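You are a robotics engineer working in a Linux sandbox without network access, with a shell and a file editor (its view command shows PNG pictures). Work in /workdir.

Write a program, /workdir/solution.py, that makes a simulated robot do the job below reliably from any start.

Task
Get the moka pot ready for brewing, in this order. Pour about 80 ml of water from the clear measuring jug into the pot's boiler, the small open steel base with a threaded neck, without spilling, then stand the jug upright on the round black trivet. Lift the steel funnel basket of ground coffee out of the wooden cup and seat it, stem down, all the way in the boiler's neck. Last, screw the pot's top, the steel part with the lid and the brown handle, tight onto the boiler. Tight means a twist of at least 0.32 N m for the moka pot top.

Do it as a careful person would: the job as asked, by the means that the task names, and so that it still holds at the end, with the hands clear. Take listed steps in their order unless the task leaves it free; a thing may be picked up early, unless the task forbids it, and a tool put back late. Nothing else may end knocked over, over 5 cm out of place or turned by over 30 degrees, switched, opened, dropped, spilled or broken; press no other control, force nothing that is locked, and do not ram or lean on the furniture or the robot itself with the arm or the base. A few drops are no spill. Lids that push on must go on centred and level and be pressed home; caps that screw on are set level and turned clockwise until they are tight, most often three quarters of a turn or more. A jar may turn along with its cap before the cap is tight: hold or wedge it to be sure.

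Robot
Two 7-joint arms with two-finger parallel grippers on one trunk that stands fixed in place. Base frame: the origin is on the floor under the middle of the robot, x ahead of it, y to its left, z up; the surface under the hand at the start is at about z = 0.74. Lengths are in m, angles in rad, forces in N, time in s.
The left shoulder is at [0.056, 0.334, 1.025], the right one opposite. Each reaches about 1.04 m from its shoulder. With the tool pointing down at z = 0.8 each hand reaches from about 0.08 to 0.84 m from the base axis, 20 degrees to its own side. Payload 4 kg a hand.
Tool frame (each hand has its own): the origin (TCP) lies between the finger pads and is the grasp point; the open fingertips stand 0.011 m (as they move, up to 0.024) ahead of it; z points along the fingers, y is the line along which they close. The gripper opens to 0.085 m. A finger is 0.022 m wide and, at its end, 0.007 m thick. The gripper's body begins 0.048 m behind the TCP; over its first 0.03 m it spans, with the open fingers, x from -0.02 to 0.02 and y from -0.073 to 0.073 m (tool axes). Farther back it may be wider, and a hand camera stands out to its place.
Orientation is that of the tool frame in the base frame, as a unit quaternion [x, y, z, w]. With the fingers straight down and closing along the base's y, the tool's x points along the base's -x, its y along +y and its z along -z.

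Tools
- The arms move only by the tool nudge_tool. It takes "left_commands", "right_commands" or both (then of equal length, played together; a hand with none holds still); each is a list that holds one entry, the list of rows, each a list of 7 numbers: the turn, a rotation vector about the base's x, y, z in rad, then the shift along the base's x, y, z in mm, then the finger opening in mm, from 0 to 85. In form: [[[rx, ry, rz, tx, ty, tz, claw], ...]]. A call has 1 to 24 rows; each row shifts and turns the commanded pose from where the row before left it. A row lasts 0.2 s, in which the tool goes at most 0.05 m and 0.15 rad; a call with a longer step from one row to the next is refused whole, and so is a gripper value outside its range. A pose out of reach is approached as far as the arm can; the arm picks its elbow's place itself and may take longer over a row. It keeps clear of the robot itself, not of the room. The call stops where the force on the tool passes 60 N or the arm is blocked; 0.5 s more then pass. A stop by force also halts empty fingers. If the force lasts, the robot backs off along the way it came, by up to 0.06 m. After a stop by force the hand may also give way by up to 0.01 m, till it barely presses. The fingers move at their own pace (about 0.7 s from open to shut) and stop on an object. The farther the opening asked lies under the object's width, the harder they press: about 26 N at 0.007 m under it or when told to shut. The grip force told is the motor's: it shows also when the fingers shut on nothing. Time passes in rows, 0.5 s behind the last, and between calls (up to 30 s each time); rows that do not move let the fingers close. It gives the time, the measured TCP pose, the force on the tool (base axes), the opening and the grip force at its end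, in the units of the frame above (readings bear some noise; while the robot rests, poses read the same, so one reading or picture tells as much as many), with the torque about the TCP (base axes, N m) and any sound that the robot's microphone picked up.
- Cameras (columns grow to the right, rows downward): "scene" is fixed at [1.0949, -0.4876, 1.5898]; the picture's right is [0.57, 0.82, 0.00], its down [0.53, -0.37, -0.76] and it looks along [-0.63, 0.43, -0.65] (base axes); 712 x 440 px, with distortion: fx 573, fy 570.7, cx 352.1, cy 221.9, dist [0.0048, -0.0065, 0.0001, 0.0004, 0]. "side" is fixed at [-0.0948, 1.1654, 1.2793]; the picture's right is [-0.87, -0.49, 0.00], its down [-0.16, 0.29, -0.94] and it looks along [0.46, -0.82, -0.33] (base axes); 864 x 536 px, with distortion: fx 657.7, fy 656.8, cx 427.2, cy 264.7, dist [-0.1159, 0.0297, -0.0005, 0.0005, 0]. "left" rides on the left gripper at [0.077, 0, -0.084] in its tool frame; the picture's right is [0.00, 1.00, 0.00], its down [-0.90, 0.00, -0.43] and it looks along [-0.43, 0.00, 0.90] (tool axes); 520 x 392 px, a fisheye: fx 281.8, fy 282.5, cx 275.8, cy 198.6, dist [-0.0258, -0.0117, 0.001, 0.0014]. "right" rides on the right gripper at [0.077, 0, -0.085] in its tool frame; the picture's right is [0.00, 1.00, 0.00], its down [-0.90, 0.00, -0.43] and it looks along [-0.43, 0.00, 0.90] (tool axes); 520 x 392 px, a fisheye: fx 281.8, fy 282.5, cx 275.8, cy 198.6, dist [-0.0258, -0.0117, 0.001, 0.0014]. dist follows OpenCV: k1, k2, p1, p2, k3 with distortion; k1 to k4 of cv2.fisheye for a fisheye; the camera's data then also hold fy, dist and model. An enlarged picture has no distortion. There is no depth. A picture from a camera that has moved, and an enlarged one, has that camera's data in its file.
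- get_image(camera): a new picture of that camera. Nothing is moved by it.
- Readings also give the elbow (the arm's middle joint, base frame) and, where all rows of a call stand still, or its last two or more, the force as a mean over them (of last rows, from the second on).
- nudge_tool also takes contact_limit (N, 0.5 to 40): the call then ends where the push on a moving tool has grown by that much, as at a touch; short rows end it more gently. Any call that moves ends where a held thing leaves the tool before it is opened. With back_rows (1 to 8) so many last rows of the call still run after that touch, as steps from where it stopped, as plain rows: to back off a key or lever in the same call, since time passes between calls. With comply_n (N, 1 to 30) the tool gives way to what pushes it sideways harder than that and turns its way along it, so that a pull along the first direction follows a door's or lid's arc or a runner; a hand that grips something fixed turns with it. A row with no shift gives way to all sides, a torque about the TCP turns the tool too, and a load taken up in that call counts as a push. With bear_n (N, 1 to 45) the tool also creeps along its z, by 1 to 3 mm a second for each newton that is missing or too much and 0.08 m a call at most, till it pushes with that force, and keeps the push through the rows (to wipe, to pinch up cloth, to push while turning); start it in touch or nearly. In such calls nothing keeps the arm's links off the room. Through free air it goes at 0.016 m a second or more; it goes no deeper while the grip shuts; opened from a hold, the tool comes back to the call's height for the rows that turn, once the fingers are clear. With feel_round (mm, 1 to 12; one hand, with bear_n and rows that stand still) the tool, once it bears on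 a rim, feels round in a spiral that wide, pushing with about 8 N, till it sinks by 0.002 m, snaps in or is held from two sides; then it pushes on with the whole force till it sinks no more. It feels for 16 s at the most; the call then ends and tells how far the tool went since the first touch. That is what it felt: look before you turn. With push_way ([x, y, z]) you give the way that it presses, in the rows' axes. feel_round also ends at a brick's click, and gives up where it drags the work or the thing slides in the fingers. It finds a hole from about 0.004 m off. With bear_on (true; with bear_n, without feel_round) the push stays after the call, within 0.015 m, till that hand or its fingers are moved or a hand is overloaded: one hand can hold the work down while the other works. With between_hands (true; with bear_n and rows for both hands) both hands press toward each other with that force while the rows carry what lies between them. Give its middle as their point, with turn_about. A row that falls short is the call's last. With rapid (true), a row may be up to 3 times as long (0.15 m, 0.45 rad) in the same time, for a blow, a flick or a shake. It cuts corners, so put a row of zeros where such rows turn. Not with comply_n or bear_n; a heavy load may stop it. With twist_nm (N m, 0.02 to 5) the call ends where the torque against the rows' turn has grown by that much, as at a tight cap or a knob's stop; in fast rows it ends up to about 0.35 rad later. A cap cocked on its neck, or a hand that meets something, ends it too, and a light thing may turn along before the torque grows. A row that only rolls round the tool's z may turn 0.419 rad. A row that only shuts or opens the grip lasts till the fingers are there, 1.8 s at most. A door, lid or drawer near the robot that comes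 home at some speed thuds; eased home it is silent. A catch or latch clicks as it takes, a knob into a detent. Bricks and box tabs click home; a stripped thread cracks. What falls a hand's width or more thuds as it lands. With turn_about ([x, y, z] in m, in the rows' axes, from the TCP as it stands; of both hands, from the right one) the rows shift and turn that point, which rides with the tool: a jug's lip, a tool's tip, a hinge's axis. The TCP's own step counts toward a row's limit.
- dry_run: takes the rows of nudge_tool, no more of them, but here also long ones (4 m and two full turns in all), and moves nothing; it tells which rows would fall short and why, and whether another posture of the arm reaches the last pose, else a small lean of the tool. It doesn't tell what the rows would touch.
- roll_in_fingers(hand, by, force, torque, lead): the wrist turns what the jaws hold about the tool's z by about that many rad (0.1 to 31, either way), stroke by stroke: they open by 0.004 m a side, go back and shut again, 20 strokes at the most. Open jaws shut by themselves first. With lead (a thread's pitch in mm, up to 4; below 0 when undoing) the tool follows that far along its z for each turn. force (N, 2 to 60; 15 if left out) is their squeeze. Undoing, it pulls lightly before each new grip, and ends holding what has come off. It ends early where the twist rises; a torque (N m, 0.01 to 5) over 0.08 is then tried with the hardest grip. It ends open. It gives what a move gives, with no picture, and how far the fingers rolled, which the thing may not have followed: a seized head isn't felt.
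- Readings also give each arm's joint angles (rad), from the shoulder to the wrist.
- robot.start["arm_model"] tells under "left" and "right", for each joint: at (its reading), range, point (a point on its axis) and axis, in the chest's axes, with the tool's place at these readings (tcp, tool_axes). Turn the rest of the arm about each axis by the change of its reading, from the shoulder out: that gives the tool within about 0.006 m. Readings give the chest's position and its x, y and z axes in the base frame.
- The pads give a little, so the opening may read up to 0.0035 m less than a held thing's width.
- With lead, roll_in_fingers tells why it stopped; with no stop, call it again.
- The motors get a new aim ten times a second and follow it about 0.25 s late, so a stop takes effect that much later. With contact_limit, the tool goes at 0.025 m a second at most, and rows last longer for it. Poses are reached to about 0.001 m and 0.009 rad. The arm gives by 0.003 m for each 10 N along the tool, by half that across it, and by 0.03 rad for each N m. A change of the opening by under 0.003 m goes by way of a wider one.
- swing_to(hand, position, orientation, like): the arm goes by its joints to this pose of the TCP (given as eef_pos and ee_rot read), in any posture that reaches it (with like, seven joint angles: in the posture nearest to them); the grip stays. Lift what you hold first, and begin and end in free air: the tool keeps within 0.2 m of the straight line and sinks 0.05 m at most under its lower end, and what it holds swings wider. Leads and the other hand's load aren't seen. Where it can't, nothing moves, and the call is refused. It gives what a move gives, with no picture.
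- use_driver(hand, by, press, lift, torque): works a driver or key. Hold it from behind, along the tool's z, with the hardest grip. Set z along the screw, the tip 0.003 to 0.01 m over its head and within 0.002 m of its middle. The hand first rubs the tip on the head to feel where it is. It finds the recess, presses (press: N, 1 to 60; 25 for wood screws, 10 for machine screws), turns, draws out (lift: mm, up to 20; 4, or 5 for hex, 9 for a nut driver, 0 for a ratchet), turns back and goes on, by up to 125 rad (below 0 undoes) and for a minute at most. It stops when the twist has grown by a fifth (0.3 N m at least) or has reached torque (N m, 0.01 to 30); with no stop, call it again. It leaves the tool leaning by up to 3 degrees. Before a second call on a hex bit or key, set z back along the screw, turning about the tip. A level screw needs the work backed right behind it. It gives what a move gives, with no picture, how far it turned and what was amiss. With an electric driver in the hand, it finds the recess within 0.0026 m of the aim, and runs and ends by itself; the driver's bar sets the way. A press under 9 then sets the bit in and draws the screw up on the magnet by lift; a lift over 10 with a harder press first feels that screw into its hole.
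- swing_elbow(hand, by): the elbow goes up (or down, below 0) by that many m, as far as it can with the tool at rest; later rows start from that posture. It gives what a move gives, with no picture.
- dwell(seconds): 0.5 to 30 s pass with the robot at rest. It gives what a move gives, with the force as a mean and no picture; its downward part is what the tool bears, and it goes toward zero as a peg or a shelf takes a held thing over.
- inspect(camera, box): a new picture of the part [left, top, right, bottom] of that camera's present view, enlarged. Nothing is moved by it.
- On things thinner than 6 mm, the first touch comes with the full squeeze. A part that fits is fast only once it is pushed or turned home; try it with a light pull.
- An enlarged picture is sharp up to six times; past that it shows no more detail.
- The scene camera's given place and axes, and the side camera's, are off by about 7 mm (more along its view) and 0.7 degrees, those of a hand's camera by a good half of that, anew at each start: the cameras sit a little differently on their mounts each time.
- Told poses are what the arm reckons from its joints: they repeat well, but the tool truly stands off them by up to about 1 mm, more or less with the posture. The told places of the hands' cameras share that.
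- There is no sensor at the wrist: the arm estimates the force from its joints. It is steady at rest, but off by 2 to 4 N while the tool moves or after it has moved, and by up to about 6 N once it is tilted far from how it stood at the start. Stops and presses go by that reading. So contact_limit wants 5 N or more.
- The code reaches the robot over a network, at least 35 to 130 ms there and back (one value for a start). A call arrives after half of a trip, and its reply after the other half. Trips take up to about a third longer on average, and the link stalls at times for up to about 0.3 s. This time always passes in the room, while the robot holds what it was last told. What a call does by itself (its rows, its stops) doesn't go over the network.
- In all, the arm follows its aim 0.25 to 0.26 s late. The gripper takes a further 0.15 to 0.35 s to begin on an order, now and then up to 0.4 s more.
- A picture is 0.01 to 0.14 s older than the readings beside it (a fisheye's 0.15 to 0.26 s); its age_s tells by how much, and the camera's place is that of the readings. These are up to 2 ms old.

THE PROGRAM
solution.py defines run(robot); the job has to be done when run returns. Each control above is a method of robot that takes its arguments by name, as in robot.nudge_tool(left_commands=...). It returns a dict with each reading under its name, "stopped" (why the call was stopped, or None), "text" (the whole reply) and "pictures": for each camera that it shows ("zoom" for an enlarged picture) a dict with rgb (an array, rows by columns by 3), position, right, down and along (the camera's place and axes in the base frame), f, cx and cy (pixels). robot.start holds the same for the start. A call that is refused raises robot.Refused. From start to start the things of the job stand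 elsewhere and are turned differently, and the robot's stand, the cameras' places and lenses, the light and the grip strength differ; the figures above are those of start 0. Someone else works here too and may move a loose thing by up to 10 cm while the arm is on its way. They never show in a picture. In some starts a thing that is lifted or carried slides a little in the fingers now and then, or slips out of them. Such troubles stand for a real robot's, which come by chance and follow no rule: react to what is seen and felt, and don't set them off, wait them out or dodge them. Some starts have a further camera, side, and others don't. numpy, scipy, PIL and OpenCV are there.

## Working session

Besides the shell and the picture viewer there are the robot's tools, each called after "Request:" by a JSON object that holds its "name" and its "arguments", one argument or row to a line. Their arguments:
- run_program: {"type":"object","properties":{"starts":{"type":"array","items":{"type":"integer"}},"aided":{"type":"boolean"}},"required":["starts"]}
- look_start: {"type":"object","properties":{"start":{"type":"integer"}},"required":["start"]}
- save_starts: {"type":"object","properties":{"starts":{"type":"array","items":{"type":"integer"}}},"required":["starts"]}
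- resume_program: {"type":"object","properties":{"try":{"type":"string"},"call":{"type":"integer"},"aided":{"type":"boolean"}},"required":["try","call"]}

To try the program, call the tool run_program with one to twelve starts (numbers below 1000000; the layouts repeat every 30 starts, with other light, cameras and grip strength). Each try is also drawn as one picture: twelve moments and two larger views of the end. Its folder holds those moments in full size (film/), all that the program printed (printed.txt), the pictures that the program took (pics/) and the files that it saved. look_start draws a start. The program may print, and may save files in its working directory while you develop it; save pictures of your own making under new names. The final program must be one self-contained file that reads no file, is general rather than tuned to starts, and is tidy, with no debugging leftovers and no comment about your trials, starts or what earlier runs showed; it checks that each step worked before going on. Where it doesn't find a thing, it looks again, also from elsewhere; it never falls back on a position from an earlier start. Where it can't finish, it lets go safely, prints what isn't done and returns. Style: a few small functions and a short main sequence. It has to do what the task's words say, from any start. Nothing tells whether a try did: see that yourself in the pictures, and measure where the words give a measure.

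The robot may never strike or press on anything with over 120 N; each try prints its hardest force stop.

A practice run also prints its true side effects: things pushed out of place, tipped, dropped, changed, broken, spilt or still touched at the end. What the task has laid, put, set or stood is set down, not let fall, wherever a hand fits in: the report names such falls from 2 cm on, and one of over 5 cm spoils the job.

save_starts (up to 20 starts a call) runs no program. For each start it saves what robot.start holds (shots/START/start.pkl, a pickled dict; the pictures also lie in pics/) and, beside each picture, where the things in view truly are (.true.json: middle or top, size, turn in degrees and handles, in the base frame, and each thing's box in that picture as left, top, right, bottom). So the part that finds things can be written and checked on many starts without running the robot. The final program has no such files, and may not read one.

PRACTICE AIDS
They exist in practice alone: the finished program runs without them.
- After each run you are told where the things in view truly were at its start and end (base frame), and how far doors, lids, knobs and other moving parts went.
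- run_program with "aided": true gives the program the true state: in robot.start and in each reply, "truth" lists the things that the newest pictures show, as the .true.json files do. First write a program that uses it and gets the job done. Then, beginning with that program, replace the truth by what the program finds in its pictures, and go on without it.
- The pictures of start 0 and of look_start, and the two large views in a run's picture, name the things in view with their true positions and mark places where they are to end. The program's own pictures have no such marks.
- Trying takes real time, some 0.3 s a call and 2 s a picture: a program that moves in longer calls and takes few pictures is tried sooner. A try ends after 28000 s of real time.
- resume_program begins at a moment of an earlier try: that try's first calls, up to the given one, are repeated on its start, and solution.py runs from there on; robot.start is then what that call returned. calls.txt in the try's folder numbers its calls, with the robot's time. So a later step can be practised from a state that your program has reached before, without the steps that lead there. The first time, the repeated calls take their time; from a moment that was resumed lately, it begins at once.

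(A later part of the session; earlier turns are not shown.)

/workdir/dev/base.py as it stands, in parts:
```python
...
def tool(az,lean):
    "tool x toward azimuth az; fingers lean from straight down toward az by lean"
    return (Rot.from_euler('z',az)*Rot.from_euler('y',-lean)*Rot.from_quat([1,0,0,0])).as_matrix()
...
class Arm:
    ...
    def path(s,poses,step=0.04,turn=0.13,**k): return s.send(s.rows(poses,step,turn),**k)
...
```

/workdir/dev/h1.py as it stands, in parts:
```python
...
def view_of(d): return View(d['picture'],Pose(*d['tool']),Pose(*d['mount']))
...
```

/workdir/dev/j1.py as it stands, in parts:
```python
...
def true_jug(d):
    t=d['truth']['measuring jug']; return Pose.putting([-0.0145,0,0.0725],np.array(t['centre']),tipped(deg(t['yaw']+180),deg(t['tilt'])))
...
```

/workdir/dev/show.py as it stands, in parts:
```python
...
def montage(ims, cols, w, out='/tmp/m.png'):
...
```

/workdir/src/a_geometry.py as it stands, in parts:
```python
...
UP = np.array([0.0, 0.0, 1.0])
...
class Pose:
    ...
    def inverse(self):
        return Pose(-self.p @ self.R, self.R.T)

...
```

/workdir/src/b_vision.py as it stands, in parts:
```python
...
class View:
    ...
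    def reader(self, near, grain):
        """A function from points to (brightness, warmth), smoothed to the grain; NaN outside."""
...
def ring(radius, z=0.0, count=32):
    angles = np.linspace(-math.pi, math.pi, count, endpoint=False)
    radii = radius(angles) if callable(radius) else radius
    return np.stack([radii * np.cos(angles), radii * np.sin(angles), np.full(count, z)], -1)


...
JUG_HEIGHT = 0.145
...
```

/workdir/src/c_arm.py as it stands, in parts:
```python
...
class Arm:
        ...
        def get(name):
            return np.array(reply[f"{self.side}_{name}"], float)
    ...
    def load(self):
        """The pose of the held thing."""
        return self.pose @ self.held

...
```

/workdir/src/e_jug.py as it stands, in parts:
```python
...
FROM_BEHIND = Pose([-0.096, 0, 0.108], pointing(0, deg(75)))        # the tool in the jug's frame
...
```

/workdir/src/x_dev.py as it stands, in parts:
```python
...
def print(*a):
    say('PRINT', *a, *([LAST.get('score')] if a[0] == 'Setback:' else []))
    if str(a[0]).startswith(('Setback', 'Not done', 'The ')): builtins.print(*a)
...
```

```bash
cd /workdir && cat src/f_pot.py src/x_dev.py
```

```text
# ---------------------------------------------------------------- the funnel

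TIP_EDGE = np.array([-0.011, 0, 0.0204])        # the lower edge of slanting fingertips, tool frame
FLANGE_OVER_TIPS, SEATED = 0.0105, 0.002 * UP   # as far as the cup lets the tips go; the flange over the neck's edge


def funnel_grasp(bench, funnel):
    """A slanting pinch on the flange's edge, with the fingertips just above the cup and the wrist well bent."""
    arm, pillars = bench.right, bench.pillars("funnel")

    def cost(grasp):
        straight = max(0, deg(30) - wrap(bearing(grasp.R[:, 2]) - arm.plane(grasp)))
        askew = grasp.R[:, 1] @ funnel.R[:, 2]
        return arm.burden([grasp, grasp + UP * 0.07], pillars) + (askew / 0.1) ** 2 + 6 * straight
    return min((Pose.putting(TIP_EDGE, funnel.p - FLANGE_OVER_TIPS * UP + 0.001 * heading(way), pointing(way, deg(lean)))
                for way in np.radians(np.arange(0, 150, 4)) for lean in (50, 60)), key=cost)


def see_funnel(arm, expected):
    view = arm.look(expected.p, 0.045)
    rough, _ = fit([view], match_funnel, expected, [0.008, 0.008, 0.008, 0, 0, 0])
    seen, score = fit([view], match_funnel, rough, [0.002, 0.002, 0.002, 0.25, 0.25, 0], 0.001, 0.02)
    if score < 0.45:
        raise Setback("cannot make out the funnel")
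    return seen


def see_held_funnel(arm):
    arm.check_grip()
    arm.held = arm.pose.inverse() @ see_funnel(arm, arm.load())


def levelled(arm, place, azimuth):
    """The tool pose, fingers toward the azimuth, that has the held funnel upright at the place."""
    return arm.placing(Pose(place, tipped(azimuth - bearing(arm.held.R[0] + arm.held.R[2]))))


def take_funnel(bench):
    arm = bench.right
    arm.opening, arm.wrist_flipped = 64.0, True

    def lookout(funnel):
        grasp = funnel_grasp(bench, funnel)
        return grasp + (0.07 * UP - 0.04 * grasp.R[:, 2])
    funnel = bench.close_in(arm, "funnel", lookout)
    bench.scan(arm, arm.look(), "jar", funnel.p, [0.14, 0.14])
    grasp = funnel_grasp(bench, funnel)
    arm.fly(grasp + UP * 0.025, floor=0.9, step=0.02)
    bench.make_sure(arm, "funnel")
    arm.go(grasp, step=0.004, contact_limit=12)
    arm.shut_on("funnel", funnel)
    arm.go(grasp + funnel.R[:, 2] * 0.02, levelled(arm, funnel.p + UP * 0.07, bearing(grasp.R[:, 2])),
           step=0.012, turn=0.05)
    see_held_funnel(arm)


def plan_funnel(bench, neck):
    """Which way the fingers are to point at the boiler, and from where the camera sees it past the funnel."""
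    arm, pillars = bench.right, bench.pillars("boiler", "funnel")

    def lookout(azimuth):
        return levelled(arm, neck.p + 0.075 * UP - 0.12 * heading(azimuth), azimuth)

    def cost(azimuth):
        hand = [lookout(azimuth), levelled(arm, neck.p, azimuth)]
        return arm.burden(hand, pillars) + crowding([hand[0] @ arm.held], BALLS["funnel"], pillars) + 0.1 * azimuth
    azimuth = min(np.radians(np.arange(30, 180, 10)), key=cost)
    return azimuth, lookout(azimuth)


def insert_funnel(bench):
    """Lower the funnel into the boiler till the fingertips are at the neck, and let it settle."""
    arm = bench.right
    if not arm.holding:
        take_funnel(bench)
    neck = bench.close_in(arm, "boiler", lambda neck: plan_funnel(bench, neck)[1])
    azimuth = plan_funnel(bench, neck)[0]

    def over(lift):
        return levelled(arm, neck.p + UP * lift, azimuth)
    see_held_funnel(arm)
    arm.go(over(0.075), step=0.02)
    arm.go(over(0.042), step=0.005, contact_limit=10)
    see_held_funnel(arm)
    arm.move(over(0.038), over((arm.load().p - arm.pose @ TIP_EDGE)[2] + 0.002), step=0.003, contact_limit=10)
    if arm.load().p[2] > neck.p[2] + 0.02:
        arm.move(over(0.075), step=0.01)
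        raise Setback("the funnel does not go into the boiler's neck")
    del bench.places["funnel"]
    arm.let_go(66, arm.pose + UP * 0.06)


def seat_funnel(bench):
    """See that the funnel is all the way in, and press its flange home with the fingertips if it is not."""
    arm, home = bench.right, bench.places["boiler"] + SEATED
    arm.go(Pose.putting(TIP_EDGE, home.p + UP * 0.06, arm.pose.R), step=0.02)
    funnel = see_funnel(arm, home)
    place = at_height(funnel.p, home.p[2])
    if funnel.p[2] > place[2] + 0.003 or funnel.tilt() > deg(5):
        arm.grip(50)
        arm.move(Pose.putting(TIP_EDGE, place - UP * 0.005, arm.pose.R), step=0.004, contact_limit=10)
        if (arm.pose @ TIP_EDGE)[2] > place[2] + 0.003:
            raise Setback("the funnel does not go all the way in")
        arm.let_go(66, arm.pose + UP * 0.06)
    bench.note("boiler", Pose(place), KINDS["funnel"]._replace(settle=None))


# ---------------------------------------------------------------- the top

PINCH = Pose([0, 0, -0.016], pointing(0))       # the tool in the frame of the lid, and the lid in the tool's
FOOT = -LID_HEIGHT * UP
LID_SEEN = Pose([0, 0, 0.0008], tipped(0, deg(-1.2)))       # a held lid's dome hides a little of its far edge
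SCREWED_HEIGHT = 0.0795                         # the lid over the funnel's flange
STROKE, LEAST_TURN = 2.6, 3.6                   # the last joint's way to either side; the thread binds after more
PRESS, LAST_PRESS, TIGHT = 45.0, 54.0, 0.36     # N, N, N m
CLOCKWISE = np.array([0, 0, -0.1, 0, 0, 0])


def over_lid(arm, place, roll=0.0):
    """The tool upright at the pinch on a lid at the place, with the last joint at the roll."""
    return Pose(place, tipped(arm.plane(Pose(place) @ PINCH) + roll)) @ PINCH


def pinch_top(bench, arm):
    """Pinch the top across its lid, clear of the handle and the spout, with room to turn it clockwise."""
    arm.opening = 85.0

    def grasp(top):
        grasps = [top @ Pose(R=tipped(azimuth + deg(skew))) @ PINCH for azimuth in (0, math.pi) for skew in (0, -20, 20)]
        return min(grasps, key=lambda pose: abs(arm.roll_at(pose) - 1.8) + 1.5 * abs(pose.R[:, 0] @ top.R[:, 1]))

    def lookout(top):
        R, across = grasp(top).R, heading(arm.plane(grasp(top)) - math.pi / 2)
        return min((Pose(top.p + UP * 0.12, spin(deg(lean) * across) @ R) for lean in (0, 15)), key=arm.strain)
    top = bench.close_in(arm, "top", lookout)
    arm.fly(grasp(top) + top.R[:, 2] * 0.05, floor=0.9, step=0.02)
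    bench.make_sure(arm, "top")
    arm.go(grasp(top), step=0.004, contact_limit=12)
    arm.shut_on("top", top)


def see_held_top(arm):
    """Note how the top lies in the fingers."""
    arm.check_grip()
    top, lid = arm.load(), arm.pose @ (PINCH + 0.007 * UP)
    view = arm.look(lid.p, 0.06)
    rough, _ = fit([view], match_held_top, lid, [0.006, 0.002, 0.012, 0, 0.45, 0], 0.002, 0.04)
    seen, score = fit([view], match_lid, rough, [0.003, 0.001, 0.004, 0, 0.1, 0], 0.001, 0.04)
    if score < 0.43:
        raise Setback("cannot make out the top in the hand")
    seen = seen @ LID_SEEN @ Pose(R=tipped(bearing(lid.R.T @ top.R[:, 0])))
    if norm(seen @ FOOT - top @ FOOT) > 0.003:
        arm.held = arm.pose.inverse() @ seen
    if arm.held.p[2] > -0.005 or arm.held.tilt() < deg(168):
        raise Setback("the top has slid far in the fingers")


def take_top(bench, arm):
    pinch_top(bench, arm)
    arm.go(arm.placing(arm.load().upright(at_height(arm.load().p, TABLE + LID_HEIGHT + 0.022))), step=0.006, turn=0.06)
    see_held_top(arm)


def park_top(bench, arm, *other):
    """Stand the top on a free spot of the table near where it is, one that the other hand reaches too."""
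    here = arm.load().upright(at_height(arm.load().p, TABLE + LID_HEIGHT))

    def cost(top):
        return (sum(hand.burden([over_lid(hand, top.p)], bench.pillars("top")) for hand in (arm, *other))
                + crowding([top], [[0, 0, -0.045, 0.08]], bench.pillars("top"))
                + 2 * norm(top.p - here.p) + 100 * max(0, NEAR_EDGE - top.p[0]))
    top = min((here + shift for shift in nearby(0.05, 0.1, 0.15, 0.2)), key=cost)
    bench.bring(arm, arm.placing(top + UP * 0.022))
    arm.move(arm.placing(top + UP * -0.015), step=0.003, contact_limit=10)
    arm.move(arm.pose + UP * 0.002)
    bench.note("top", top)
    arm.let_go(85, arm.pose @ Pose(-0.08 * UP))


def top_lookout(bench, arm, neck):
    """From where, with the top low beside the boiler, the camera sees the funnel in it."""
    pillars, lid = bench.pillars("top"), at_height(neck.p, TABLE + LID_HEIGHT + 0.022)

    def cost(pose):
        return (arm.burden([pose], pillars) + crowding([pose @ arm.held], BALLS["top"], pillars)
                + 2 * norm(pose.p - arm.pose.p) + 0.1 * abs(arm.roll_at(pose) - arm.roll)
                + 30 * max(0, NEAR_EDGE - pose.p[0]))
    besides = [over_lid(arm, lid, roll) @ Pose([-0.055, aside, 0])
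               for roll in np.linspace(-0.4, STROKE, 11) for aside in (-0.095, 0.095)]
    return min((arm.placing((pose @ arm.held).upright(at_height(pose.p, lid[2]))) for pose in besides), key=cost)


def set_top_on(bench, arm):
    """Lower the top over the boiler's neck and press it onto the thread; says whether it went on."""
    neck = bench.close_in(arm, "boiler", lambda neck: top_lookout(bench, arm, neck))

    def over(lift):
        return arm.placing(arm.load().upright(neck.p + UP * (LID_HEIGHT + lift)))
    see_held_top(arm)
    arm.go(Pose(at_height(arm.pose.p, over(0.015).p[2]), over(0.015).R), over(0.015), step=0.018)
    see_held_top(arm)
    touched = arm.move(over(0.012), over(-0.016), step=0.003, contact_limit=10)
    for search in ({}, {"feel_round": 4}) if touched else ():
        arm.send([np.zeros(6)] * 3, bear_n=10, **search)
        see_held_top(arm)
        if abs(arm.load().p[2] - neck.p[2] - SCREWED_HEIGHT - 0.003) < 0.005:
            return True
    arm.move(over(0.02), step=0.01)
    return False


def leave_top_on(bench, arm):
    height = bench.places["boiler"].p[2] + SCREWED_HEIGHT
    bench.note("top", arm.load().upright(at_height(arm.load().p, height)))
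    arm.let_go(85, arm.pose + UP * 0.06)


def put_top_on(bench):
    """Set the top on the boiler with the hand that can turn it there, the other one passing it if need be."""
    arm, other = bench.right, bench.left
    if arm.strain(over_lid(arm, bench.places["boiler"].p + UP * LID_HEIGHT)) > 0.88:
        arm, other = other, arm
    if not (arm.holding or other.holding) and arm.strain(over_lid(arm, bench.places["top"].p)) > 0.88:
        take_top(bench, other)
    if other.holding:
        park_top(bench, other, arm)
    other.rest()
    if not arm.holding:
        take_top(bench, arm)
    if not set_top_on(bench, arm):
        park_top(bench, arm)
        raise Setback("the top does not go onto the boiler's neck")
    bench.screwer, bench.turned = arm, 0.0
    if arm.pose.tilt() < deg(178.5):
        leave_top_on(bench, arm)


def stroke(bench, arm):
    """Turn the top clockwise as far as the wrist goes, pressing so that the table holds the boiler; True if it binds."""
    twists = []
    while arm.roll > 0.2 - STROKE:
        start = arm.pose
        arm.send([CLOCKWISE] * 4, bear_n=PRESS if bench.turned > 1.2 else 15)
        bench.turned += wrap(bearing(start.R[:, 0]) - bearing(arm.pose.R[:, 0]))
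        twists.append(arm.torque[2])
        arm.check_grip()
        if len(twists) > 3 and np.mean(twists[-3:]) > TIGHT:
            return True
    return False


def screw_top(bench):
    if not bench.screwer:
        put_top_on(bench)
    arm = bench.screwer
    for _ in range(4):
        if not arm.holding:
            pinch_top(bench, arm)
        bound = stroke(bench, arm)
        if bound and bench.turned < LEAST_TURN:
            arm.send([-CLOCKWISE] * int(10 * bench.turned), bear_n=10)
            arm.go(arm.pose + UP * 0.04, step=0.005)
            bench.screwer = None
            raise Setback("the top has gone on askew")
        if bound:
            arm.send([[0, 0, 0, 0, 0, -np.clip((LAST_PRESS - arm.force[2]) * 0.3, 0, 3.5)], *[CLOCKWISE] * 3])
        leave_top_on(bench, arm)
        if bound:
            return
    raise Setback("the top does not come tight")


# ---------------------------------------------------------------- the job

def put_down(bench, arm):
    """Leave what the hand holds where it is safe."""
    if arm.holding == "jug":
        park_jug(bench, arm)
    elif arm.holding == "funnel":
        home = arm.placing(bench.places["funnel"])
        bench.bring(arm, home + UP * 0.07)
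        arm.move(home, step=0.003, contact_limit=10)
        arm.let_go(66, arm.pose + UP * 0.07)
    elif arm.holding == "top":
        (leave_top_on if bench.screwer else park_top)(bench, arm)


def recover(bench, arm):
    """After a setback: put down what the hand no longer holds well, and lift an empty hand off its work."""
    if arm.holding and not arm.has_grip():
        bench.lost.add(arm.holding)
        arm.holding = None
    if arm.holding:
        try:
            {"jug": see_held_jug, "funnel": see_held_funnel, "top": see_held_top}[arm.holding](arm)
        except Setback:
            put_down(bench, arm)
    if not arm.holding:
        arm.let_go(85, Pose(at_height(arm.pose.p, max(arm.pose.p[2], 0.95)), arm.pose.R))


def attempt(bench, step, tries=8):
    """Do a step, looking for what is missing and beginning anew after a setback; says whether it is done."""
    for count in range(tries):
        try:
            for arm in (bench.left, bench.right) if count else ():
                recover(bench, arm)
            if bench.lost:
                bench.survey()
            step(bench)
            return True
        except (Setback, bench.robot.Refused) as setback:
            print("Setback:", setback)
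    return False


def leave(bench, arm):
    """Let go safely and take the hand out of the way."""
    for _ in range(3):
        try:
            recover(bench, arm)
            put_down(bench, arm)
            return arm.rest()
        except (Setback, bench.robot.Refused) as setback:
            print("Setback:", setback)


STEPS = [
    ("checking the left camera", lambda bench: bench.true_up_camera(bench.left)),
    ("checking the right camera", lambda bench: bench.true_up_camera(bench.right)),
    ("pouring the water", pour_water),
    ("standing the jug on the trivet", stand_jug),
    ("putting the funnel into the boiler", insert_funnel),
    ("seating the funnel", seat_funnel),
    ("screwing the top on", screw_top),
]


def run(robot):
    bench, steps = Bench(robot), list(STEPS)
    while steps and attempt(bench, steps[0][1]):
        steps.pop(0)
    for arm in (bench.left, bench.right):
        leave(bench, arm)
    print("Not done: " + ", ".join(name for name, _ in steps) if steps else "The moka pot is ready.")


# ---------------------------------------------------------------- dev helpers
import pickle, sys, builtins, traceback, time
np.set_printoptions(precision=4, suppress=True, linewidth=200)
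LAST, DATA, LOG = {}, [], open('log.txt', 'w')
T0 = time.time()
def say(*a): builtins.print(f"[{LAST.get('n')}]", *a, file=LOG, flush=True)
def print(*a):
    say('PRINT', *a, *([LAST.get('score')] if a[0] == 'Setback:' else []))
    if str(a[0]).startswith(('Setback', 'Not done', 'The ')): builtins.print(*a)
def mm(v): return np.round(np.asarray(v) * 1000, 1)
def true_jug():
    t = LAST['measuring jug']; c = np.array(t['centre']); az = deg(t['yaw'] + 180)
    return Pose.putting([-0.0145, 0, 0.0725], c, tipped(az, deg(t['tilt'])))
def true_place(name):
    try:
        if name == 'jug': return true_jug().p
        if name == 'boiler': return at_height(LAST['moka boiler neck']['top'], 0.8015)
        if name == 'trivet': return at_height(LAST['trivet']['centre'], 0.754)
        if name == 'top': t = LAST['moka pot top']; return np.array(t['centre']) + 0.019 * heading(deg(t['yaw'])) + UP * 0.045
        if name == 'funnel': return np.array(LAST['coffee funnel basket']['centre']) + [0.005, 0.003, 0.028]
        if name == 'jar': return at_height(LAST['jar lid']['centre'], 0.871)
    except KeyError: return np.full(3, np.nan)
TRUE_NAMES = {'jug': ('measuring jug',), 'funnel': ('coffee funnel basket',), 'top': ('moka pot top',)}
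_call = Arm.call
def _logged(self, tool, **a):
    t0 = time.time()
    o = _call(self, tool, **a); LAST['n'] = LAST.get('n', 0) + 1
    LAST['clock'] = o.get('clock', LAST.get('clock'))
    spent = LAST.setdefault('spent', {}); spent[tool] = np.add(spent.get(tool, 0), [1, time.time() - t0])
    b = LAST['bench']
    if self.side + '_joint angles' in o: LAST['joints' + self.side] = np.array(o[self.side + '_joint angles'])
    for arm in (b.left, b.right):
        for n in TRUE_NAMES.get(arm.holding, ()): LAST.setdefault('touched', set()).add(n)
    for t in o.get('truth', []):
        if 'centre' in t or t['name'] == 'moka boiler neck':
            old = LAST.get(t['name'])
            if old and t['name'] not in ('moka pot lid', 'lid') and 'centre' in t and norm(np.subtract(old['centre'], t['centre'])) > 0.006 and t['name'] not in LAST.get('touched', ()): say('MOVED', t['name'], old['centre'], old.get('yaw'), t['centre'], t.get('yaw'), t.get('tilt'))
            LAST[t['name']] = t; LAST.get('touched', set()).discard(t['name'])
    if o.get('stopped'): say('  ! STOPPED', self.side, tool, o['stopped'].split(';')[0].replace('the force on the tool changed by as much as was asked', 'touch'))
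    if 'bear_n' in a and b.screwer: say('twist', round(b.turned, 1), mm(self.pose.p - b.places['boiler'].p), self.force.round(0), round(self.roll, 1), self.width, round(self.torque[2], 2))
    elif self.holding in ('top', 'funnel') and ('bear_n' in a or 'contact_limit' in a or o.get('stopped')): say('  at', mm(self.load().p - b.places['boiler'].p), self.force.round(0), self.torque.round(2), self.width)
    extra = [l for l in o['text'].split('\n') if not l.startswith(('left', 'right', 'chest', 'clock', 'stops so', 'stopped'))]
    if extra and extra != ['every row is in reach'] and tool not in ('inspect', 'get_image', 'swing_elbow'): say('  >', str(extra)[:200])
    if tool in ('inspect', 'get_image'):
        st = [f.name for f in traceback.extract_stack()[:-2] if f.name not in ('_w', '_logged', '<listcomp>')][-3:]
        pic = dict(list(o['pictures'].values())[0]); pic['rgb'] = cv2.imencode('.png', pic['rgb'])[1]
        DATA.append(dict(n=LAST['n'], tag=st, side=self.side, tool=(self.pose.p, self.pose.R), mount=(self.mount.p, self.mount.R), held=(self.held.p.copy(), self.held.R), picture=pic, truth={k: v for k, v in LAST.items() if isinstance(v, dict) and 'name' in v}))
    return o
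Arm.call = _logged
def spy(owner, name, after, before=None):
    f = owner[name] if isinstance(owner, dict) else getattr(owner, name)
    def _w(*a, **k):
        if before: before(*a)
        r = f(*a, **k)
        try: after(r, *a)
        except Exception as e: say('spy failed', name, repr(e))
        return r
    owner.__setitem__(name, _w) if isinstance(owner, dict) else setattr(owner, name, _w)
G = globals()
spy(G, 'fit', lambda r, *a: (LAST.__setitem__('score', (LAST.get('score', [])[-2:] + [round(float(r[1]), 2)])), LAST.__setitem__('fit', r[0])))
spy(Bench, '__init__', lambda r, b, *a: LAST.__setitem__('bench', b))
spy(Bench, 'confirm', lambda r, b, arm, name, place: say('confirm', arm.side[0], name, r, LAST.pop('score', None), 'err', mm((b.places[name].p if r else place) - true_place(name)), round(math.degrees(bearing(b.places[name].R[:, 0]))) if r else '', np.round((b.places[name].p if r else place)[:2], 3)))
spy(Bench, 'make_sure', lambda r, b, arm, name, *a: say('sure', name, LAST.pop('score')[-1], mm(LAST['fit'].p - b.places[name].p)))
spy(G, 'true_mount', lambda r, *a: say('mount', mm(r[0].p), Rotation.from_matrix(r[0].R).as_rotvec(degrees=True).round(2), mm(r[1])))
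def _keep(arm, *a): LAST['held'] = (arm.held.p.copy(), arm.held.R.copy())
def _same(arm): return 'same' if np.allclose(arm.held.p, LAST['held'][0]) else 'NEW'
def _jug(r, arm, *a):
    j = LAST['fit']; r = (arm.pose.inverse() @ j).inverse(); d = r @ FROM_BEHIND.inverse()
    say('jug in hand', _same(arm), len(a), LAST.pop('score', [0])[-1], 'sag', round(-Rotation.from_matrix(d.R).as_rotvec(degrees=True)[1], 1), mm(r.p - FROM_BEHIND.p), 'tilt', round(math.degrees(math.acos(j.R[2, 2])), 1), *(('true', LAST['measuring jug']['tilt'], 'lip err', mm(j @ LIP - true_jug() @ LIP), 'used', mm(arm.load() @ LIP - true_jug() @ LIP)) if 'measuring jug' in LAST else ()))
spy(G, 'see_held_jug', _jug, _keep)
spy(G, 'millilitres', lambda r, *a: say('  ml', round(r, 1), LAST.pop('score', [0])[-1], 't', LAST['clock']))
def _funnel(r, arm):
    f = arm.load(); r = arm.held; t = LAST.get('coffee funnel basket')
    say('funnel in hand', LAST.pop('score', [0])[-1], mm(r.p), r.R[:, 2].round(3), 'tilt', round(math.degrees(math.acos(f.R[2, 2])), 1), *(('true', t['tilt'], 'err', mm(f @ [0, 0, -0.029] - t['centre'])) if t else ()))
spy(G, 'see_held_funnel', _funnel)
def _top(r, arm):
    t = LAST.get('moka pot top')
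    say('top in hand', _same(arm), LAST.pop('score', [0])[-1], mm(arm.pose.inverse() @ (LAST['fit'] @ LID_SEEN).p), 'in-hand tilt', round(180 - math.degrees((arm.pose.inverse() @ LAST['fit'] @ LID_SEEN).tilt()), 1), 'w', arm.width, *(('true tilt', t['tilt'], 'err', mm(arm.load().p - true_place('top'))) if t else ()))
spy(G, 'see_held_top', _top, _keep)
spy(G, 'see_funnel', lambda r, arm, e: arm.holding or say('seated?', LAST.pop('score')[-1], mm(r.p - e.p), round(math.degrees(r.tilt()), 1), LAST.get('coffee funnel basket', {}).get('centre'), LAST.get('coffee funnel basket', {}).get('tilt')))
spy(Arm, 'fly', lambda r, arm, goal, *a: say('carry' if arm.holding else 'fly', arm.side[0], np.round(a, 3), goal.p.round(3), 'strain', round(arm.strain(goal), 2), arm.posture(goal).round(1), (LAST['joints' + arm.side] * np.resize([arm.sign, 1], 7)).round(1), 't', LAST['clock']))
spy(Arm, 'swing', lambda r, arm, *a: r or say('SWING REFUSED'))
spy(G, 'attempt', lambda r, *a: say('==== step', r, 'clock', LAST.get('clock'), 'wall', round(time.time() - T0)))
_run = run
def run(robot):
    try: _run(robot)
    except Exception:
        say(traceback.format_exc()); builtins.print('CRASH', traceback.format_exc()[-300:])
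    finally:
        say('spent', LAST.get('spent'), 'cpu', time.process_time())
        pickle.dump(DATA, open('data.pkl', 'wb'))
```

```bash
cd /workdir && cat dev/j1.py dev/h1.py dev/with.sh dev/brief.sh dev/sub.py; ls runs | tail -50; grep -h "jug in hand" runs/035_*/log.txt | cut -c1-200
```

```text
from h1 import *
exec(open('src/e_jug.py').read())
def true_jug(d):
    t=d['truth']['measuring jug']; return Pose.putting([-0.0145,0,0.0725],np.array(t['centre']),tipped(deg(t['yaw']+180),deg(t['tilt'])))
if __name__=='__main__':
  ims=[]
  for a in sys.argv[1:]:
    r,ns=a.split(':'); ns=[int(n) for n in ns.split(',')]
    for d in load('runs/'+r):
        if d['n'] in ns:
            v=view_of(d); t=true_jug(d); h=v.tool.inverse()@t
            sag=-Rotation.from_matrix((h.inverse()@FROM_BEHIND.inverse()).R).as_rotvec(degrees=True)[1]
            ims.append((draw(v,[(t@jug_rim(0,0.0125,0)[::4],(255,0,0))]),f"{r[-2:]}:{d['n']} tilt {d['truth']['measuring jug']['tilt']}"+(f" sag {sag:.0f} {(h.inverse().p-FROM_BEHIND.p)*1000}" if d['side']=='right' else '')))
  montage(ims,4,390)
import sys,time; sys.path.insert(0,'dev')
exec(''.join(open(f'src/{f}.py').read() for f in 'a_geometry b_vision c_arm d_find'.split()))
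from show import load, montage
np.set_printoptions(precision=1,suppress=True,linewidth=200)
def view_of(d): return View(d['picture'],Pose(*d['tool']),Pose(*d['mount']))
def draw(v,sets):
    im=np.ascontiguousarray(v.picture['rgb']).copy()
    for pts,c in sets:
        for u,w in zip(*v.pixels(pts)): cv2.circle(im,(int(u),int(w)),2,c,-1)
    return im
if __name__=='__main__':
    ims=[]
    for r in ['034_start70']:
        for d in load('runs/'+r):
            if 'top' in d:
                v=view_of(d); t=Pose(*d['top'])
                ims.append((draw(v,[(t@ring(LID_RADIUS),(255,0,0)),(t@ring(0.0092,0.0225,12),(0,255,0))]),str(d['n'])))
    print(ims[0][0].shape); montage([ims[k] for k in (0,3,4,5,6,9)],3,480)
#!/bin/sh
# with.sh <<EOF extra code : the dev build with extra code behind it
cd /workdir; ./build.sh; cat >> solution.py; python -m py_compile solution.py
#!/bin/sh
# brief.sh RUN : the telling lines of the logs
for d in runs/$1*; do echo "== $d"; grep -v "ml 0.0\|hand same\|\] fly\|] twist\|STOPPED.*as much as was asked\|spent\|${2:-@@@}" $d/log.txt | sed 's/stopped in row.*far along[^[]*//' | cut -c1-140; grep "twist" $d/log.txt | awk '{printf "%s:%s ", $3, $NF} END {print ""}'; done
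def sub(path, *pairs):
    s=open(path).read()
    for a,b in pairs:
        assert a in s, (path, a)
        s=s.replace(a,b)
    open(path,'w').write(s)
def between(path, a, b):
    s=open(path).read(); i=s.index(a); return s[i:s.index(b,i)]
023_start4
024_start0
024_start1
025_start0
026_start0
027_start0
028_start32
028_start40
028_start47
029_start40
029_start47
030_start32
030_start40
030_start47
030_start61
030_start62
030_start63
030_start64
030_start65
030_start66
030_start67
030_start68
030_start69
031_start32
031_start40
031_start47
031_start63
031_start65
031_start67
032_start32
032_start47
032_start67
033_start100
033_start125
033_start130
033_start155
033_start160
033_start185
033_start190
033_start215
033_start220
033_start245
033_start70
033_start95
034_start6
034_start70
034_start95
035_start32
035_start40
035_start47
[78] jug in hand NEW 0 0.35 sag 6.4 [-2.4  0.6 -1.4] tilt 36.3 true 37 lip err [-2.1  3.1 -0. ] used [-2.1  3.1 -0. ]
[116] jug in hand NEW 0 0.35 sag 3.0 [-1.3  1.2 -1.7] tilt 32.7 true 33 lip err [-3.5  2.5  0.6] used [-3.5  2.5  0.6]
[123] jug in hand NEW 0 0.29 sag 6.4 [ 0.1 -1.4 -3. ] tilt 33.5 true 33 lip err [-1.5  2.   0.6] used [-1.5  2.   0.6]
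[128] jug in hand NEW 1 0.44 sag 16.5 [-0.6  0.2 -3.4] tilt 60.0 true 56 lip err [-1.6 -4.1 -5.7] used [-1.6 -4.1 -5.7]
[132] jug in hand NEW 1 0.4 sag 10.0 [-2.9  0.3  6.2] tilt 45.4 true 48 lip err [-0.3  1.9  0.3] used [-0.3  1.9  0.3]
[139] jug in hand same 1 0.44 sag 8.4 [-3.3  0.9  9.5] tilt 47.9 true 52 lip err [1.7 3.  2.5] used [1.  2.3 1.2]
[143] jug in hand NEW 1 0.41 sag 15.3 [-0.9  0.8 -2.9] tilt 57.0 true 54 lip err [ 0.9 -3.2 -5.4] used [ 0.9 -3.2 -5.4]
[148] jug in hand NEW 1 0.43 sag 9.3 [-3.3  0.3  7.5] tilt 47.2 true 51 lip err [-0.1  2.7  3. ] used [-0.1  2.7  3. ]
[153] jug in hand NEW 1 0.49 sag 15.9 [-1.1  0.5 -3.3] tilt 57.4 true 54 lip err [-0.1 -3.2 -5.6] used [-0.1 -3.2 -5.6]
[162] jug in hand NEW 0 0.36 sag 15.4 [-7.7 -0.3  1.2] tilt 29.7 true 30 lip err [-0.   6.  -1.8] used [-0.   6.  -1.8]
[237] jug in hand same 0 0.69 sag 0.9 [-1.6 -0.7 -0.3] tilt 30.7 true 31 lip err [-1.8  3.3 -1.2] used [-0.9  2.9  1.8]
[243] jug in hand NEW 0 0.33 sag 0.1 [-8.7  2.2  4.2] tilt 30.2 true 31 lip err [ 2.9  7.4 -7. ] used [ 2.9  7.4 -7. ]
[252] jug in hand same 0 0.64 sag 0.7 [-2.9  0.2  0.4] tilt 31.1 true 31 lip err [ 0.6  4.8 -2.7] used [ 2.9  8.2 -7.3]
[259] jug in hand same 0 0.32 sag 0.3 [-10.    3.1   4.6] tilt 30.0 true 31 lip err [ 3.5  8.2 -6.8] used [ 2.5  7.6 -5.3]
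[268] jug in hand same 0 0.63 sag 0.7 [-3.8 -0.4  0.4] tilt 30.8 true 31 lip err [ 0.2  5.1 -2.5] used [ 3.1  7.7 -6.6]
[275] jug in hand same 0 0.34 sag -0.3 [-13.1   2.7   6.5] tilt 29.5 true 31 lip err [ 3.6 10.4 -8.3] used [ 2.8  7.3 -5.5]
[286] jug in hand same 0 0.64 sag 0.9 [-4.1 -0.6  0.7] tilt 31.0 true 32 lip err [-0.8  4.7 -0.9] used [ 2.3  7.4 -4.2]
[76] jug in hand same 0 0.52 sag 0.3 [ 1.3 -0.8 -1.6] tilt 30.5 true 31 lip err [-1.4 -0.7  3. ] used [-0.1  0.   1.9]
[82] jug in hand same 0 0.42 sag -1.6 [-4.1  0.4  3. ] tilt 28.6 true 31 lip err [-0.2  3.8  1.6] used [0.7 0.6 1.8]
[87] jug in hand same 1 0.4 sag -1.1 [-2.9  0.   1.6] tilt 48.8 true 50 lip err [-2.9  1.9 -0.4] used [-1.9 -0.4  0.4]
[90] jug in hand same 1 0.37 sag -0.5 [-2.   0.5  1.1] tilt 51.5 true 53 lip err [-0.   2.5  0.3] used [0.1 1.3 1.4]
[94] jug in hand same 1 0.35 sag -1.0 [-2.8  0.4  1.5] tilt 52.6 true 54 lip err [-0.8  2.6 -0.5] used [-0.2  0.4  0.4]
[98] jug in hand NEW 1 0.34 sag -1.5 [-3.5  0.2  2.5] tilt 53.7 true 56 lip err [-2.5  3.4  0.6] used [-2.5  3.4  0.6]
[103] jug in hand same 1 0.4 sag -1.1 [-3.  -0.1  2.3] tilt 55.3 true 57 lip err [-1.7  1.8 -0.5] used [-1.7  2.8 -0.1]
[107] jug in hand same 1 0.41 sag -0.3 [-2.   0.5  0.7] tilt 57.9 true 59 lip err [-0.7  1.1 -0.3] used [-1.6  2.9  0.1]
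[111] jug in hand same 1 0.38 sag -1.4 [-3.   0.3  2. ] tilt 57.9 true 60 lip err [-1.7  2.5  1.1] used [-1.9  2.6  0.7]
[115] jug in hand same 1 0.37 sag -0.2 [-2.1  0.2  0.8] tilt 60.4 true 61 lip err [-1.2  1.3 -1.5] used [-1.8  3.3 -1. ]
[119] jug in hand same 1 0.41 sag -0.5 [-2.1  0.5  1.4] tilt 61.5 true 62 lip err [-0.4  1.2 -1.6] used [-1.4  3.2 -1.2]
[135] jug in hand same 1 0.39 sag -0.7 [-2.6  0.3  1.7] tilt 61.8 true 63 lip err [-1.1  1.9 -1.1] used [-1.6  3.4 -0.7]
[139] jug in hand same 1 0.42 sag -0.6 [-2.4  0.4  1.3] tilt 62.4 true 63 lip err [-2.1  0.9 -0.9] used [-2.8  2.3 -0.8]
[149] jug in hand same 0 0.48 sag -1.0 [-3.4  0.3  1.9] tilt 30.3 true 32 lip err [-0.5  3.   1.1] used [-0.7  3.3  2. ]
[155] jug in hand NEW 0 0.71 sag 1.8 [-2.3  0.3  1.3] tilt 33.5 true 34 lip err [-0.4  1.5 -0.5] used [-0.4  1.5 -0.5]
[78] jug in hand NEW 0 0.36 sag 4.1 [-10.1   2.5   5. ] tilt 34.1 true 35 lip err [-1.   8.1 -7.6] used [-1.   8.1 -7.6]
[120] jug in hand NEW 0 0.58 sag 4.6 [-4.3  0.5  1.3] tilt 34.9 true 36 lip err [-0.   3.3  0. ] used [-0.   3.3  0. ]
[127] jug in hand same 0 0.54 sag 5.1 [-2.6  1.   0.5] tilt 30.7 true 31 lip err [0.2 2.2 0. ] used [-0.5  3.7 -0.1]
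[132] jug in hand same 1 0.4 sag 5.2 [-2.2 -0.5  0.6] tilt 50.3 true 50 lip err [-1.2  2.1 -1.5] used [-0.4  4.2 -2.1]
[135] jug in hand same 1 0.31 sag 5.4 [-2.4 -0.2 -0.2] tilt 52.8 true 53 lip err [ 0.1  2.1 -1.4] used [ 0.6  3.7 -2. ]
[139] jug in hand same 1 0.35 sag 5.1 [-2.3  0.1  0.4] tilt 53.7 true 54 lip err [ 0.   2.  -1.4] used [ 0.3  3.5 -2.4]
[143] jug in hand same 1 0.35 sag 5.3 [-2.3  0.1  0. ] tilt 55.7 true 56 lip err [-0.1  1.8 -0.7] used [ 0.2  3.4 -1.5]
[147] jug in hand same 1 0.39 sag 5.1 [-2.3 -0.   0.3] tilt 56.8 true 57 lip err [ 0.   1.8 -1.8] used [ 0.4  3.2 -2.9]
[151] jug in hand same 1 0.42 sag 5.0 [-2.3  0.3  0.2] tilt 57.9 true 58 lip err [ 0.6  1.7 -0.9] used [ 0.6  2.7 -2.4]
[155] jug in hand same 1 0.4 sag 5.2 [-2.4  0.5 -0.1] tilt 59.7 true 60 lip err [-2.   1.7 -0.6] used [-2.1  2.8 -1.7]
[159] jug in hand same 1 0.41 sag 5.3 [-2.4  0.3 -0.2] tilt 61.1 true 61 lip err [ 0.5  1.4 -2.2] used [ 0.6  2.7 -3.2]
[165] jug in hand same 1 0.45 sag 5.1 [-2.7  0.2  0.5] tilt 62.2 true 63 lip err [ 0.2  2.1 -0.5] used [ 0.3  3.3 -1.4]
[177] jug in hand same 1 0.45 sag 5.1 [-2.6  0.1  0.4] tilt 63.4 true 64 lip err [-0.4  1.7 -0.5] used [-0.1  2.9 -1.5]
[183] jug in hand same 1 0.45 sag 5.2 [-2.7  0.2  0.3] tilt 64.2 true 64 lip err [ 0.2  1.  -2.7] used [ 0.4  2.3 -3.4]
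[191] jug in hand NEW 0 0.56 sag 8.1 [-6.   0.8  1.8] tilt 33.6 true 34 lip err [ 0.5  3.3 -0.6] used [ 0.5  3.3 -0.6]
[197] jug in hand same 0 0.77 sag 8.5 [-5.4  0.6  1.1] tilt 30.3 true 30 lip err [ 0.6  2.5 -1.7] used [ 1.   3.  -1.5]
```

```bash
cd /workdir && cat > dev/j2.py <<'EOF'
from j1 import *
import glob
for r in sorted(glob.glob('runs/0[2-3]*')):
    try: D=load(r)
    except Exception as e: continue
    n=0;m=0;sags=[]
    for d in D:
        if 'tag' in d and 'see_held_jug' in d['tag'] and 'measuring jug' in d.get('truth',{}):
            if d['side']=='right':
                n+=1
                v=view_of(d); t=true_jug(d); h=v.tool.inverse()@t
                sags.append(int(-Rotation.from_matrix((h.inverse()@FROM_BEHIND.inverse()).R).as_rotvec(degrees=True)[1]))
            else: m+=1
    if n: print(r,n,m,min(sags),max(sags))
EOF
cd /workdir && PYTHONPATH=dev python dev/j2.py; python dev/j1.py 035_start32:78,123,127,128,131,132,162,201,237,243 035_start47:78,84
```

```text
Traceback (most recent call last):
  File "/workdir/dev/j2.py", line 1, in <module>
    from j1 import *
  File "/workdir/dev/j1.py", line 1, in <module>
    from h1 import *
  File "/workdir/dev/h1.py", line 2, in <module>
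    exec(''.join(open(f'src/{f}.py').read() for f in 'a_geometry b_vision c_arm d_find'.split()))
    ~~~~^^^^^^^^^^^^^^^^^^^^^^^^^^^^^^^^^^^^^^^^^^^^^^^^^^^^^^^^^^^^^^^^^^^^^^^^^^^^^^^^^^^^^^^^^
  File "<string>", line 4, in <module>
ModuleNotFoundError: No module named 'cv2'
```

View /tmp/m.png

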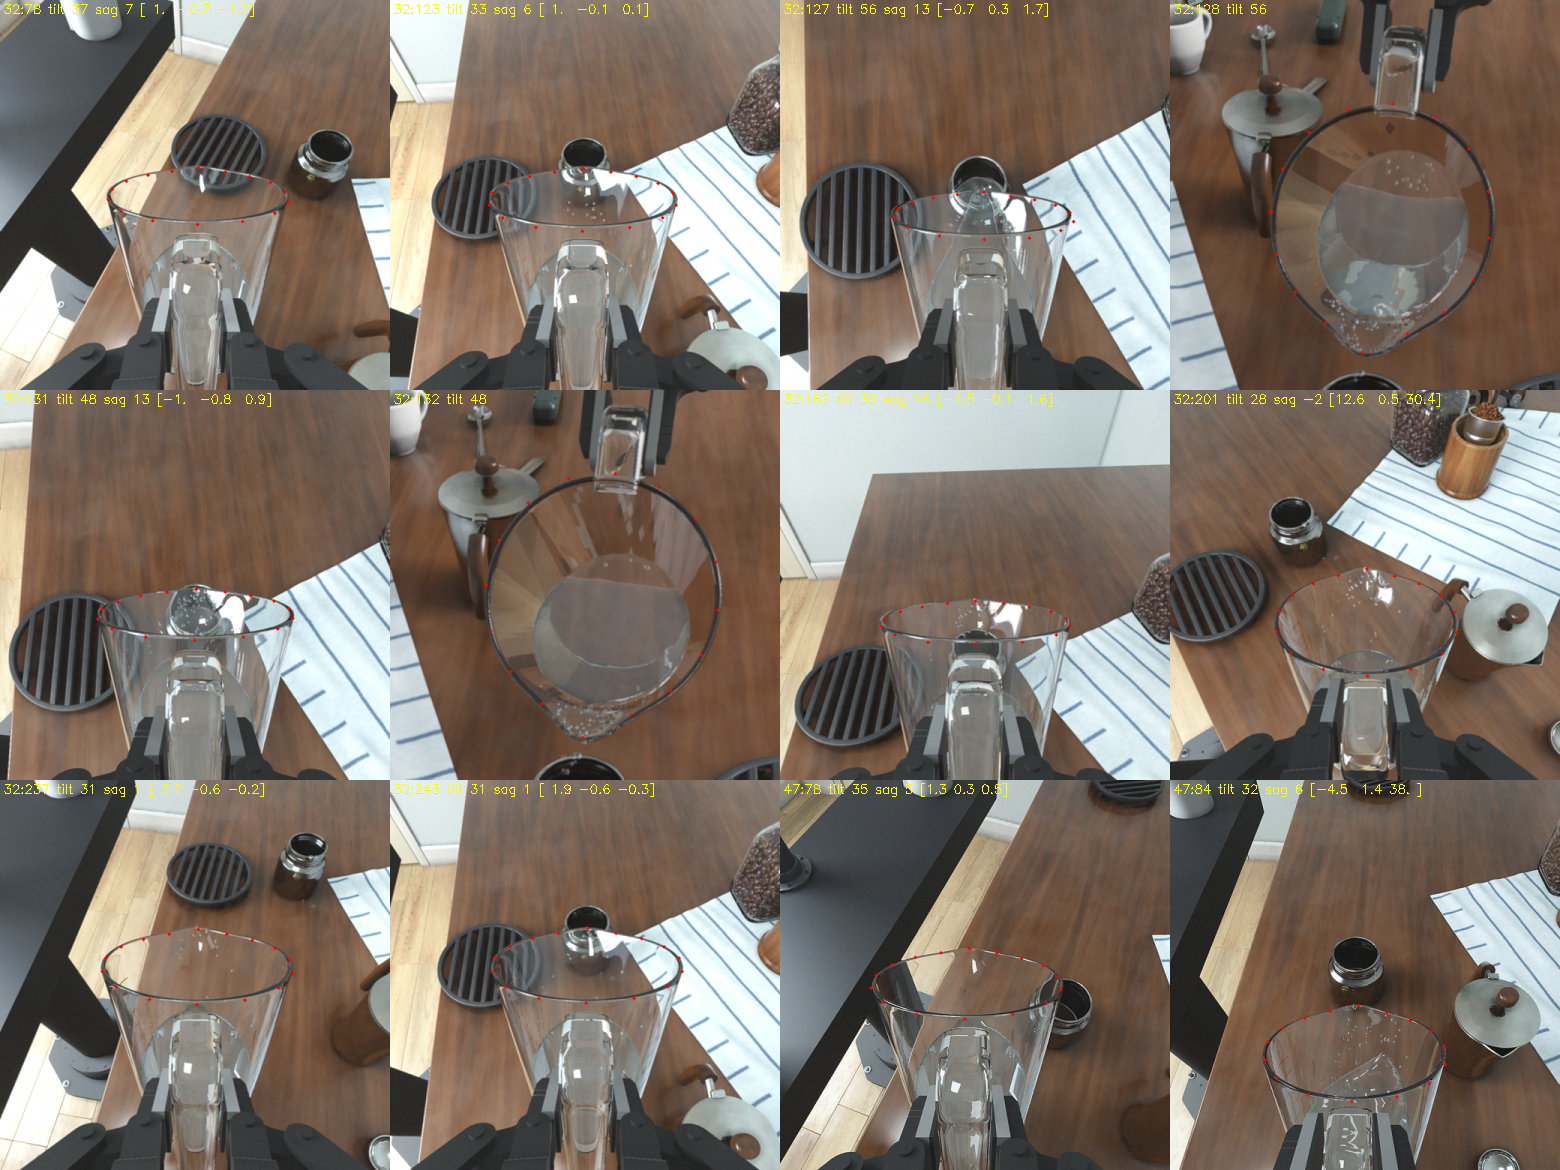

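```bash
cd /workdir && python dev/j2.py; python - <<'EOF'
import sys; sys.path.insert(0,'dev')
from j1 import *
D=load('runs/035_start32')
for d in D:
    if d['n'] in (78,128): print(d['picture']['rgb'].shape, d['picture']['f'], d['truth']['measuring jug'])
EOF
```

```text
runs/022_start4 14 10 1 1
runs/024_start0 14 10 4 5
runs/024_start1 14 10 0 0
runs/028_start32 13 9 0 2
runs/028_start40 13 9 0 10
runs/028_start47 38 33 3 15
runs/035_start32 27 10 -1 15
runs/035_start40 15 11 0 2
runs/035_start47 18 11 4 8
(520, 520, 3) 335.3 {'name': 'measuring jug', 'centre': [0.453, -0.124, 0.856], 'size': [0.173, 0.12, 0.145], 'yaw': -69.0, 'tilt': 37, 'foot_top_z': [0.746, 0.966], 'handles': [[0.475, -0.18, 0.91]]}
(520, 520, 3) 871.9 {'name': 'measuring jug', 'centre': [0.527, -0.003, 0.855], 'size': [0.173, 0.12, 0.145], 'yaw': -96.0, 'tilt': 56, 'foot_top_z': [0.742, 0.968], 'handles': [[0.523, -0.042, 0.926]]}
```

```bash
cd /workdir && cat > dev/j3.py <<'EOF'
from j1 import *
import pickle
S=[]
for r in ['022_start4','024_start0','024_start1','028_start32','028_start40','028_start47','035_start32','035_start40','035_start47']:
    for d in load('runs/'+r):
        if 'tag' in d and 'see_held_jug' in d['tag'] and 'measuring jug' in d.get('truth',{}):
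            d['run']=r; S.append(d)
pickle.dump(S,open('/tmp/jugset.pkl','wb'))
offs=np.arange(-24,25)*0.0004
ims=[]
for r in sorted({d['run'] for d in S}):
  for side in ('right','left'):
    acc=[]
    for d in S:
        if d['side']!=side or d['run']!=r: continue
        v=view_of(d); t=true_jug(d)
        base=ring(lambda a: 0.0592 + 0.0125*np.exp(-np.abs(a/0.27)**1.5), JUG_HEIGHT-0.001, 180)
        dirs=np.tile(UP,(180,1)) if side=='right' else ring(1.0,0,180)
        pts=t@(base[None]+offs[::-1,None,None]*dirs[None])
        b=v.reader(t.p,0.0003)(pts)[0]
        acc.append(b-np.nanmean(b,0))
    m=np.nanmean(acc,0)
    im=np.clip(128+160*np.nan_to_num(m),0,255).astype(np.uint8); im=cv2.resize(np.dstack([im]*3),(720,196),interpolation=cv2.INTER_NEAREST)
    im[97:99,::8]=(255,0,0)
    ims.append((im,r+' '+side))
montage(ims,2,640)
EOF
python dev/j3.py; cat dev/show.py | head -40
```

```text
"""show.py RUNGLOB COLS WIDTH [filter: tag substring or n1-n2]  -> /tmp/m.png"""
import sys, glob, pickle, cv2, numpy as np
def load(run):
    D = pickle.load(open(run + '/data.pkl', 'rb'))
    for d in D:
        r = d['picture']['rgb']
        if r.ndim < 3: d['picture']['rgb'] = cv2.imdecode(r, 1)
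    return D
def montage(ims, cols, w, out='/tmp/m.png'):
    H = max(int(i.shape[0] * w / i.shape[1]) for i, _ in ims); H = min(H, w)
    rows = (len(ims) + cols - 1) // cols
    M = np.zeros((rows * H, cols * w, 3), np.uint8)
    for k, (i, label) in enumerate(ims):
        s = min(w / i.shape[1], H / i.shape[0])
        i = cv2.resize(i[..., ::-1], None, fx=s, fy=s, interpolation=cv2.INTER_AREA if s < 1 else cv2.INTER_CUBIC)[:H, :w].copy()
        cv2.putText(i, label, (3, 13), 0, 0.42, (0, 255, 255), 1)
        M[k // cols * H:k // cols * H + i.shape[0], k % cols * w:k % cols * w + i.shape[1]] = i
    cv2.imwrite(out, M)
if __name__ == '__main__':
    ims = []
    for run in sorted(glob.glob('runs/' + sys.argv[1] + '*')):
        for d in load(run):
            keep = len(sys.argv) < 5
            for f in sys.argv[4:]:
                if f[0].isdigit():
                    a, b = (f.split('-') * 2)[:2]; keep |= int(a) <= d['n'] <= int(b)
                else: keep |= f in '/'.join(d['tag'])
            if keep: ims.append((d['picture']['rgb'], f"{run.split('start')[1]}:{d['n']} {d['side'][0]} {d['tag'][-2]}"))
    print(len(ims)); montage(ims, int(sys.argv[2]), int(sys.argv[3]))
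```

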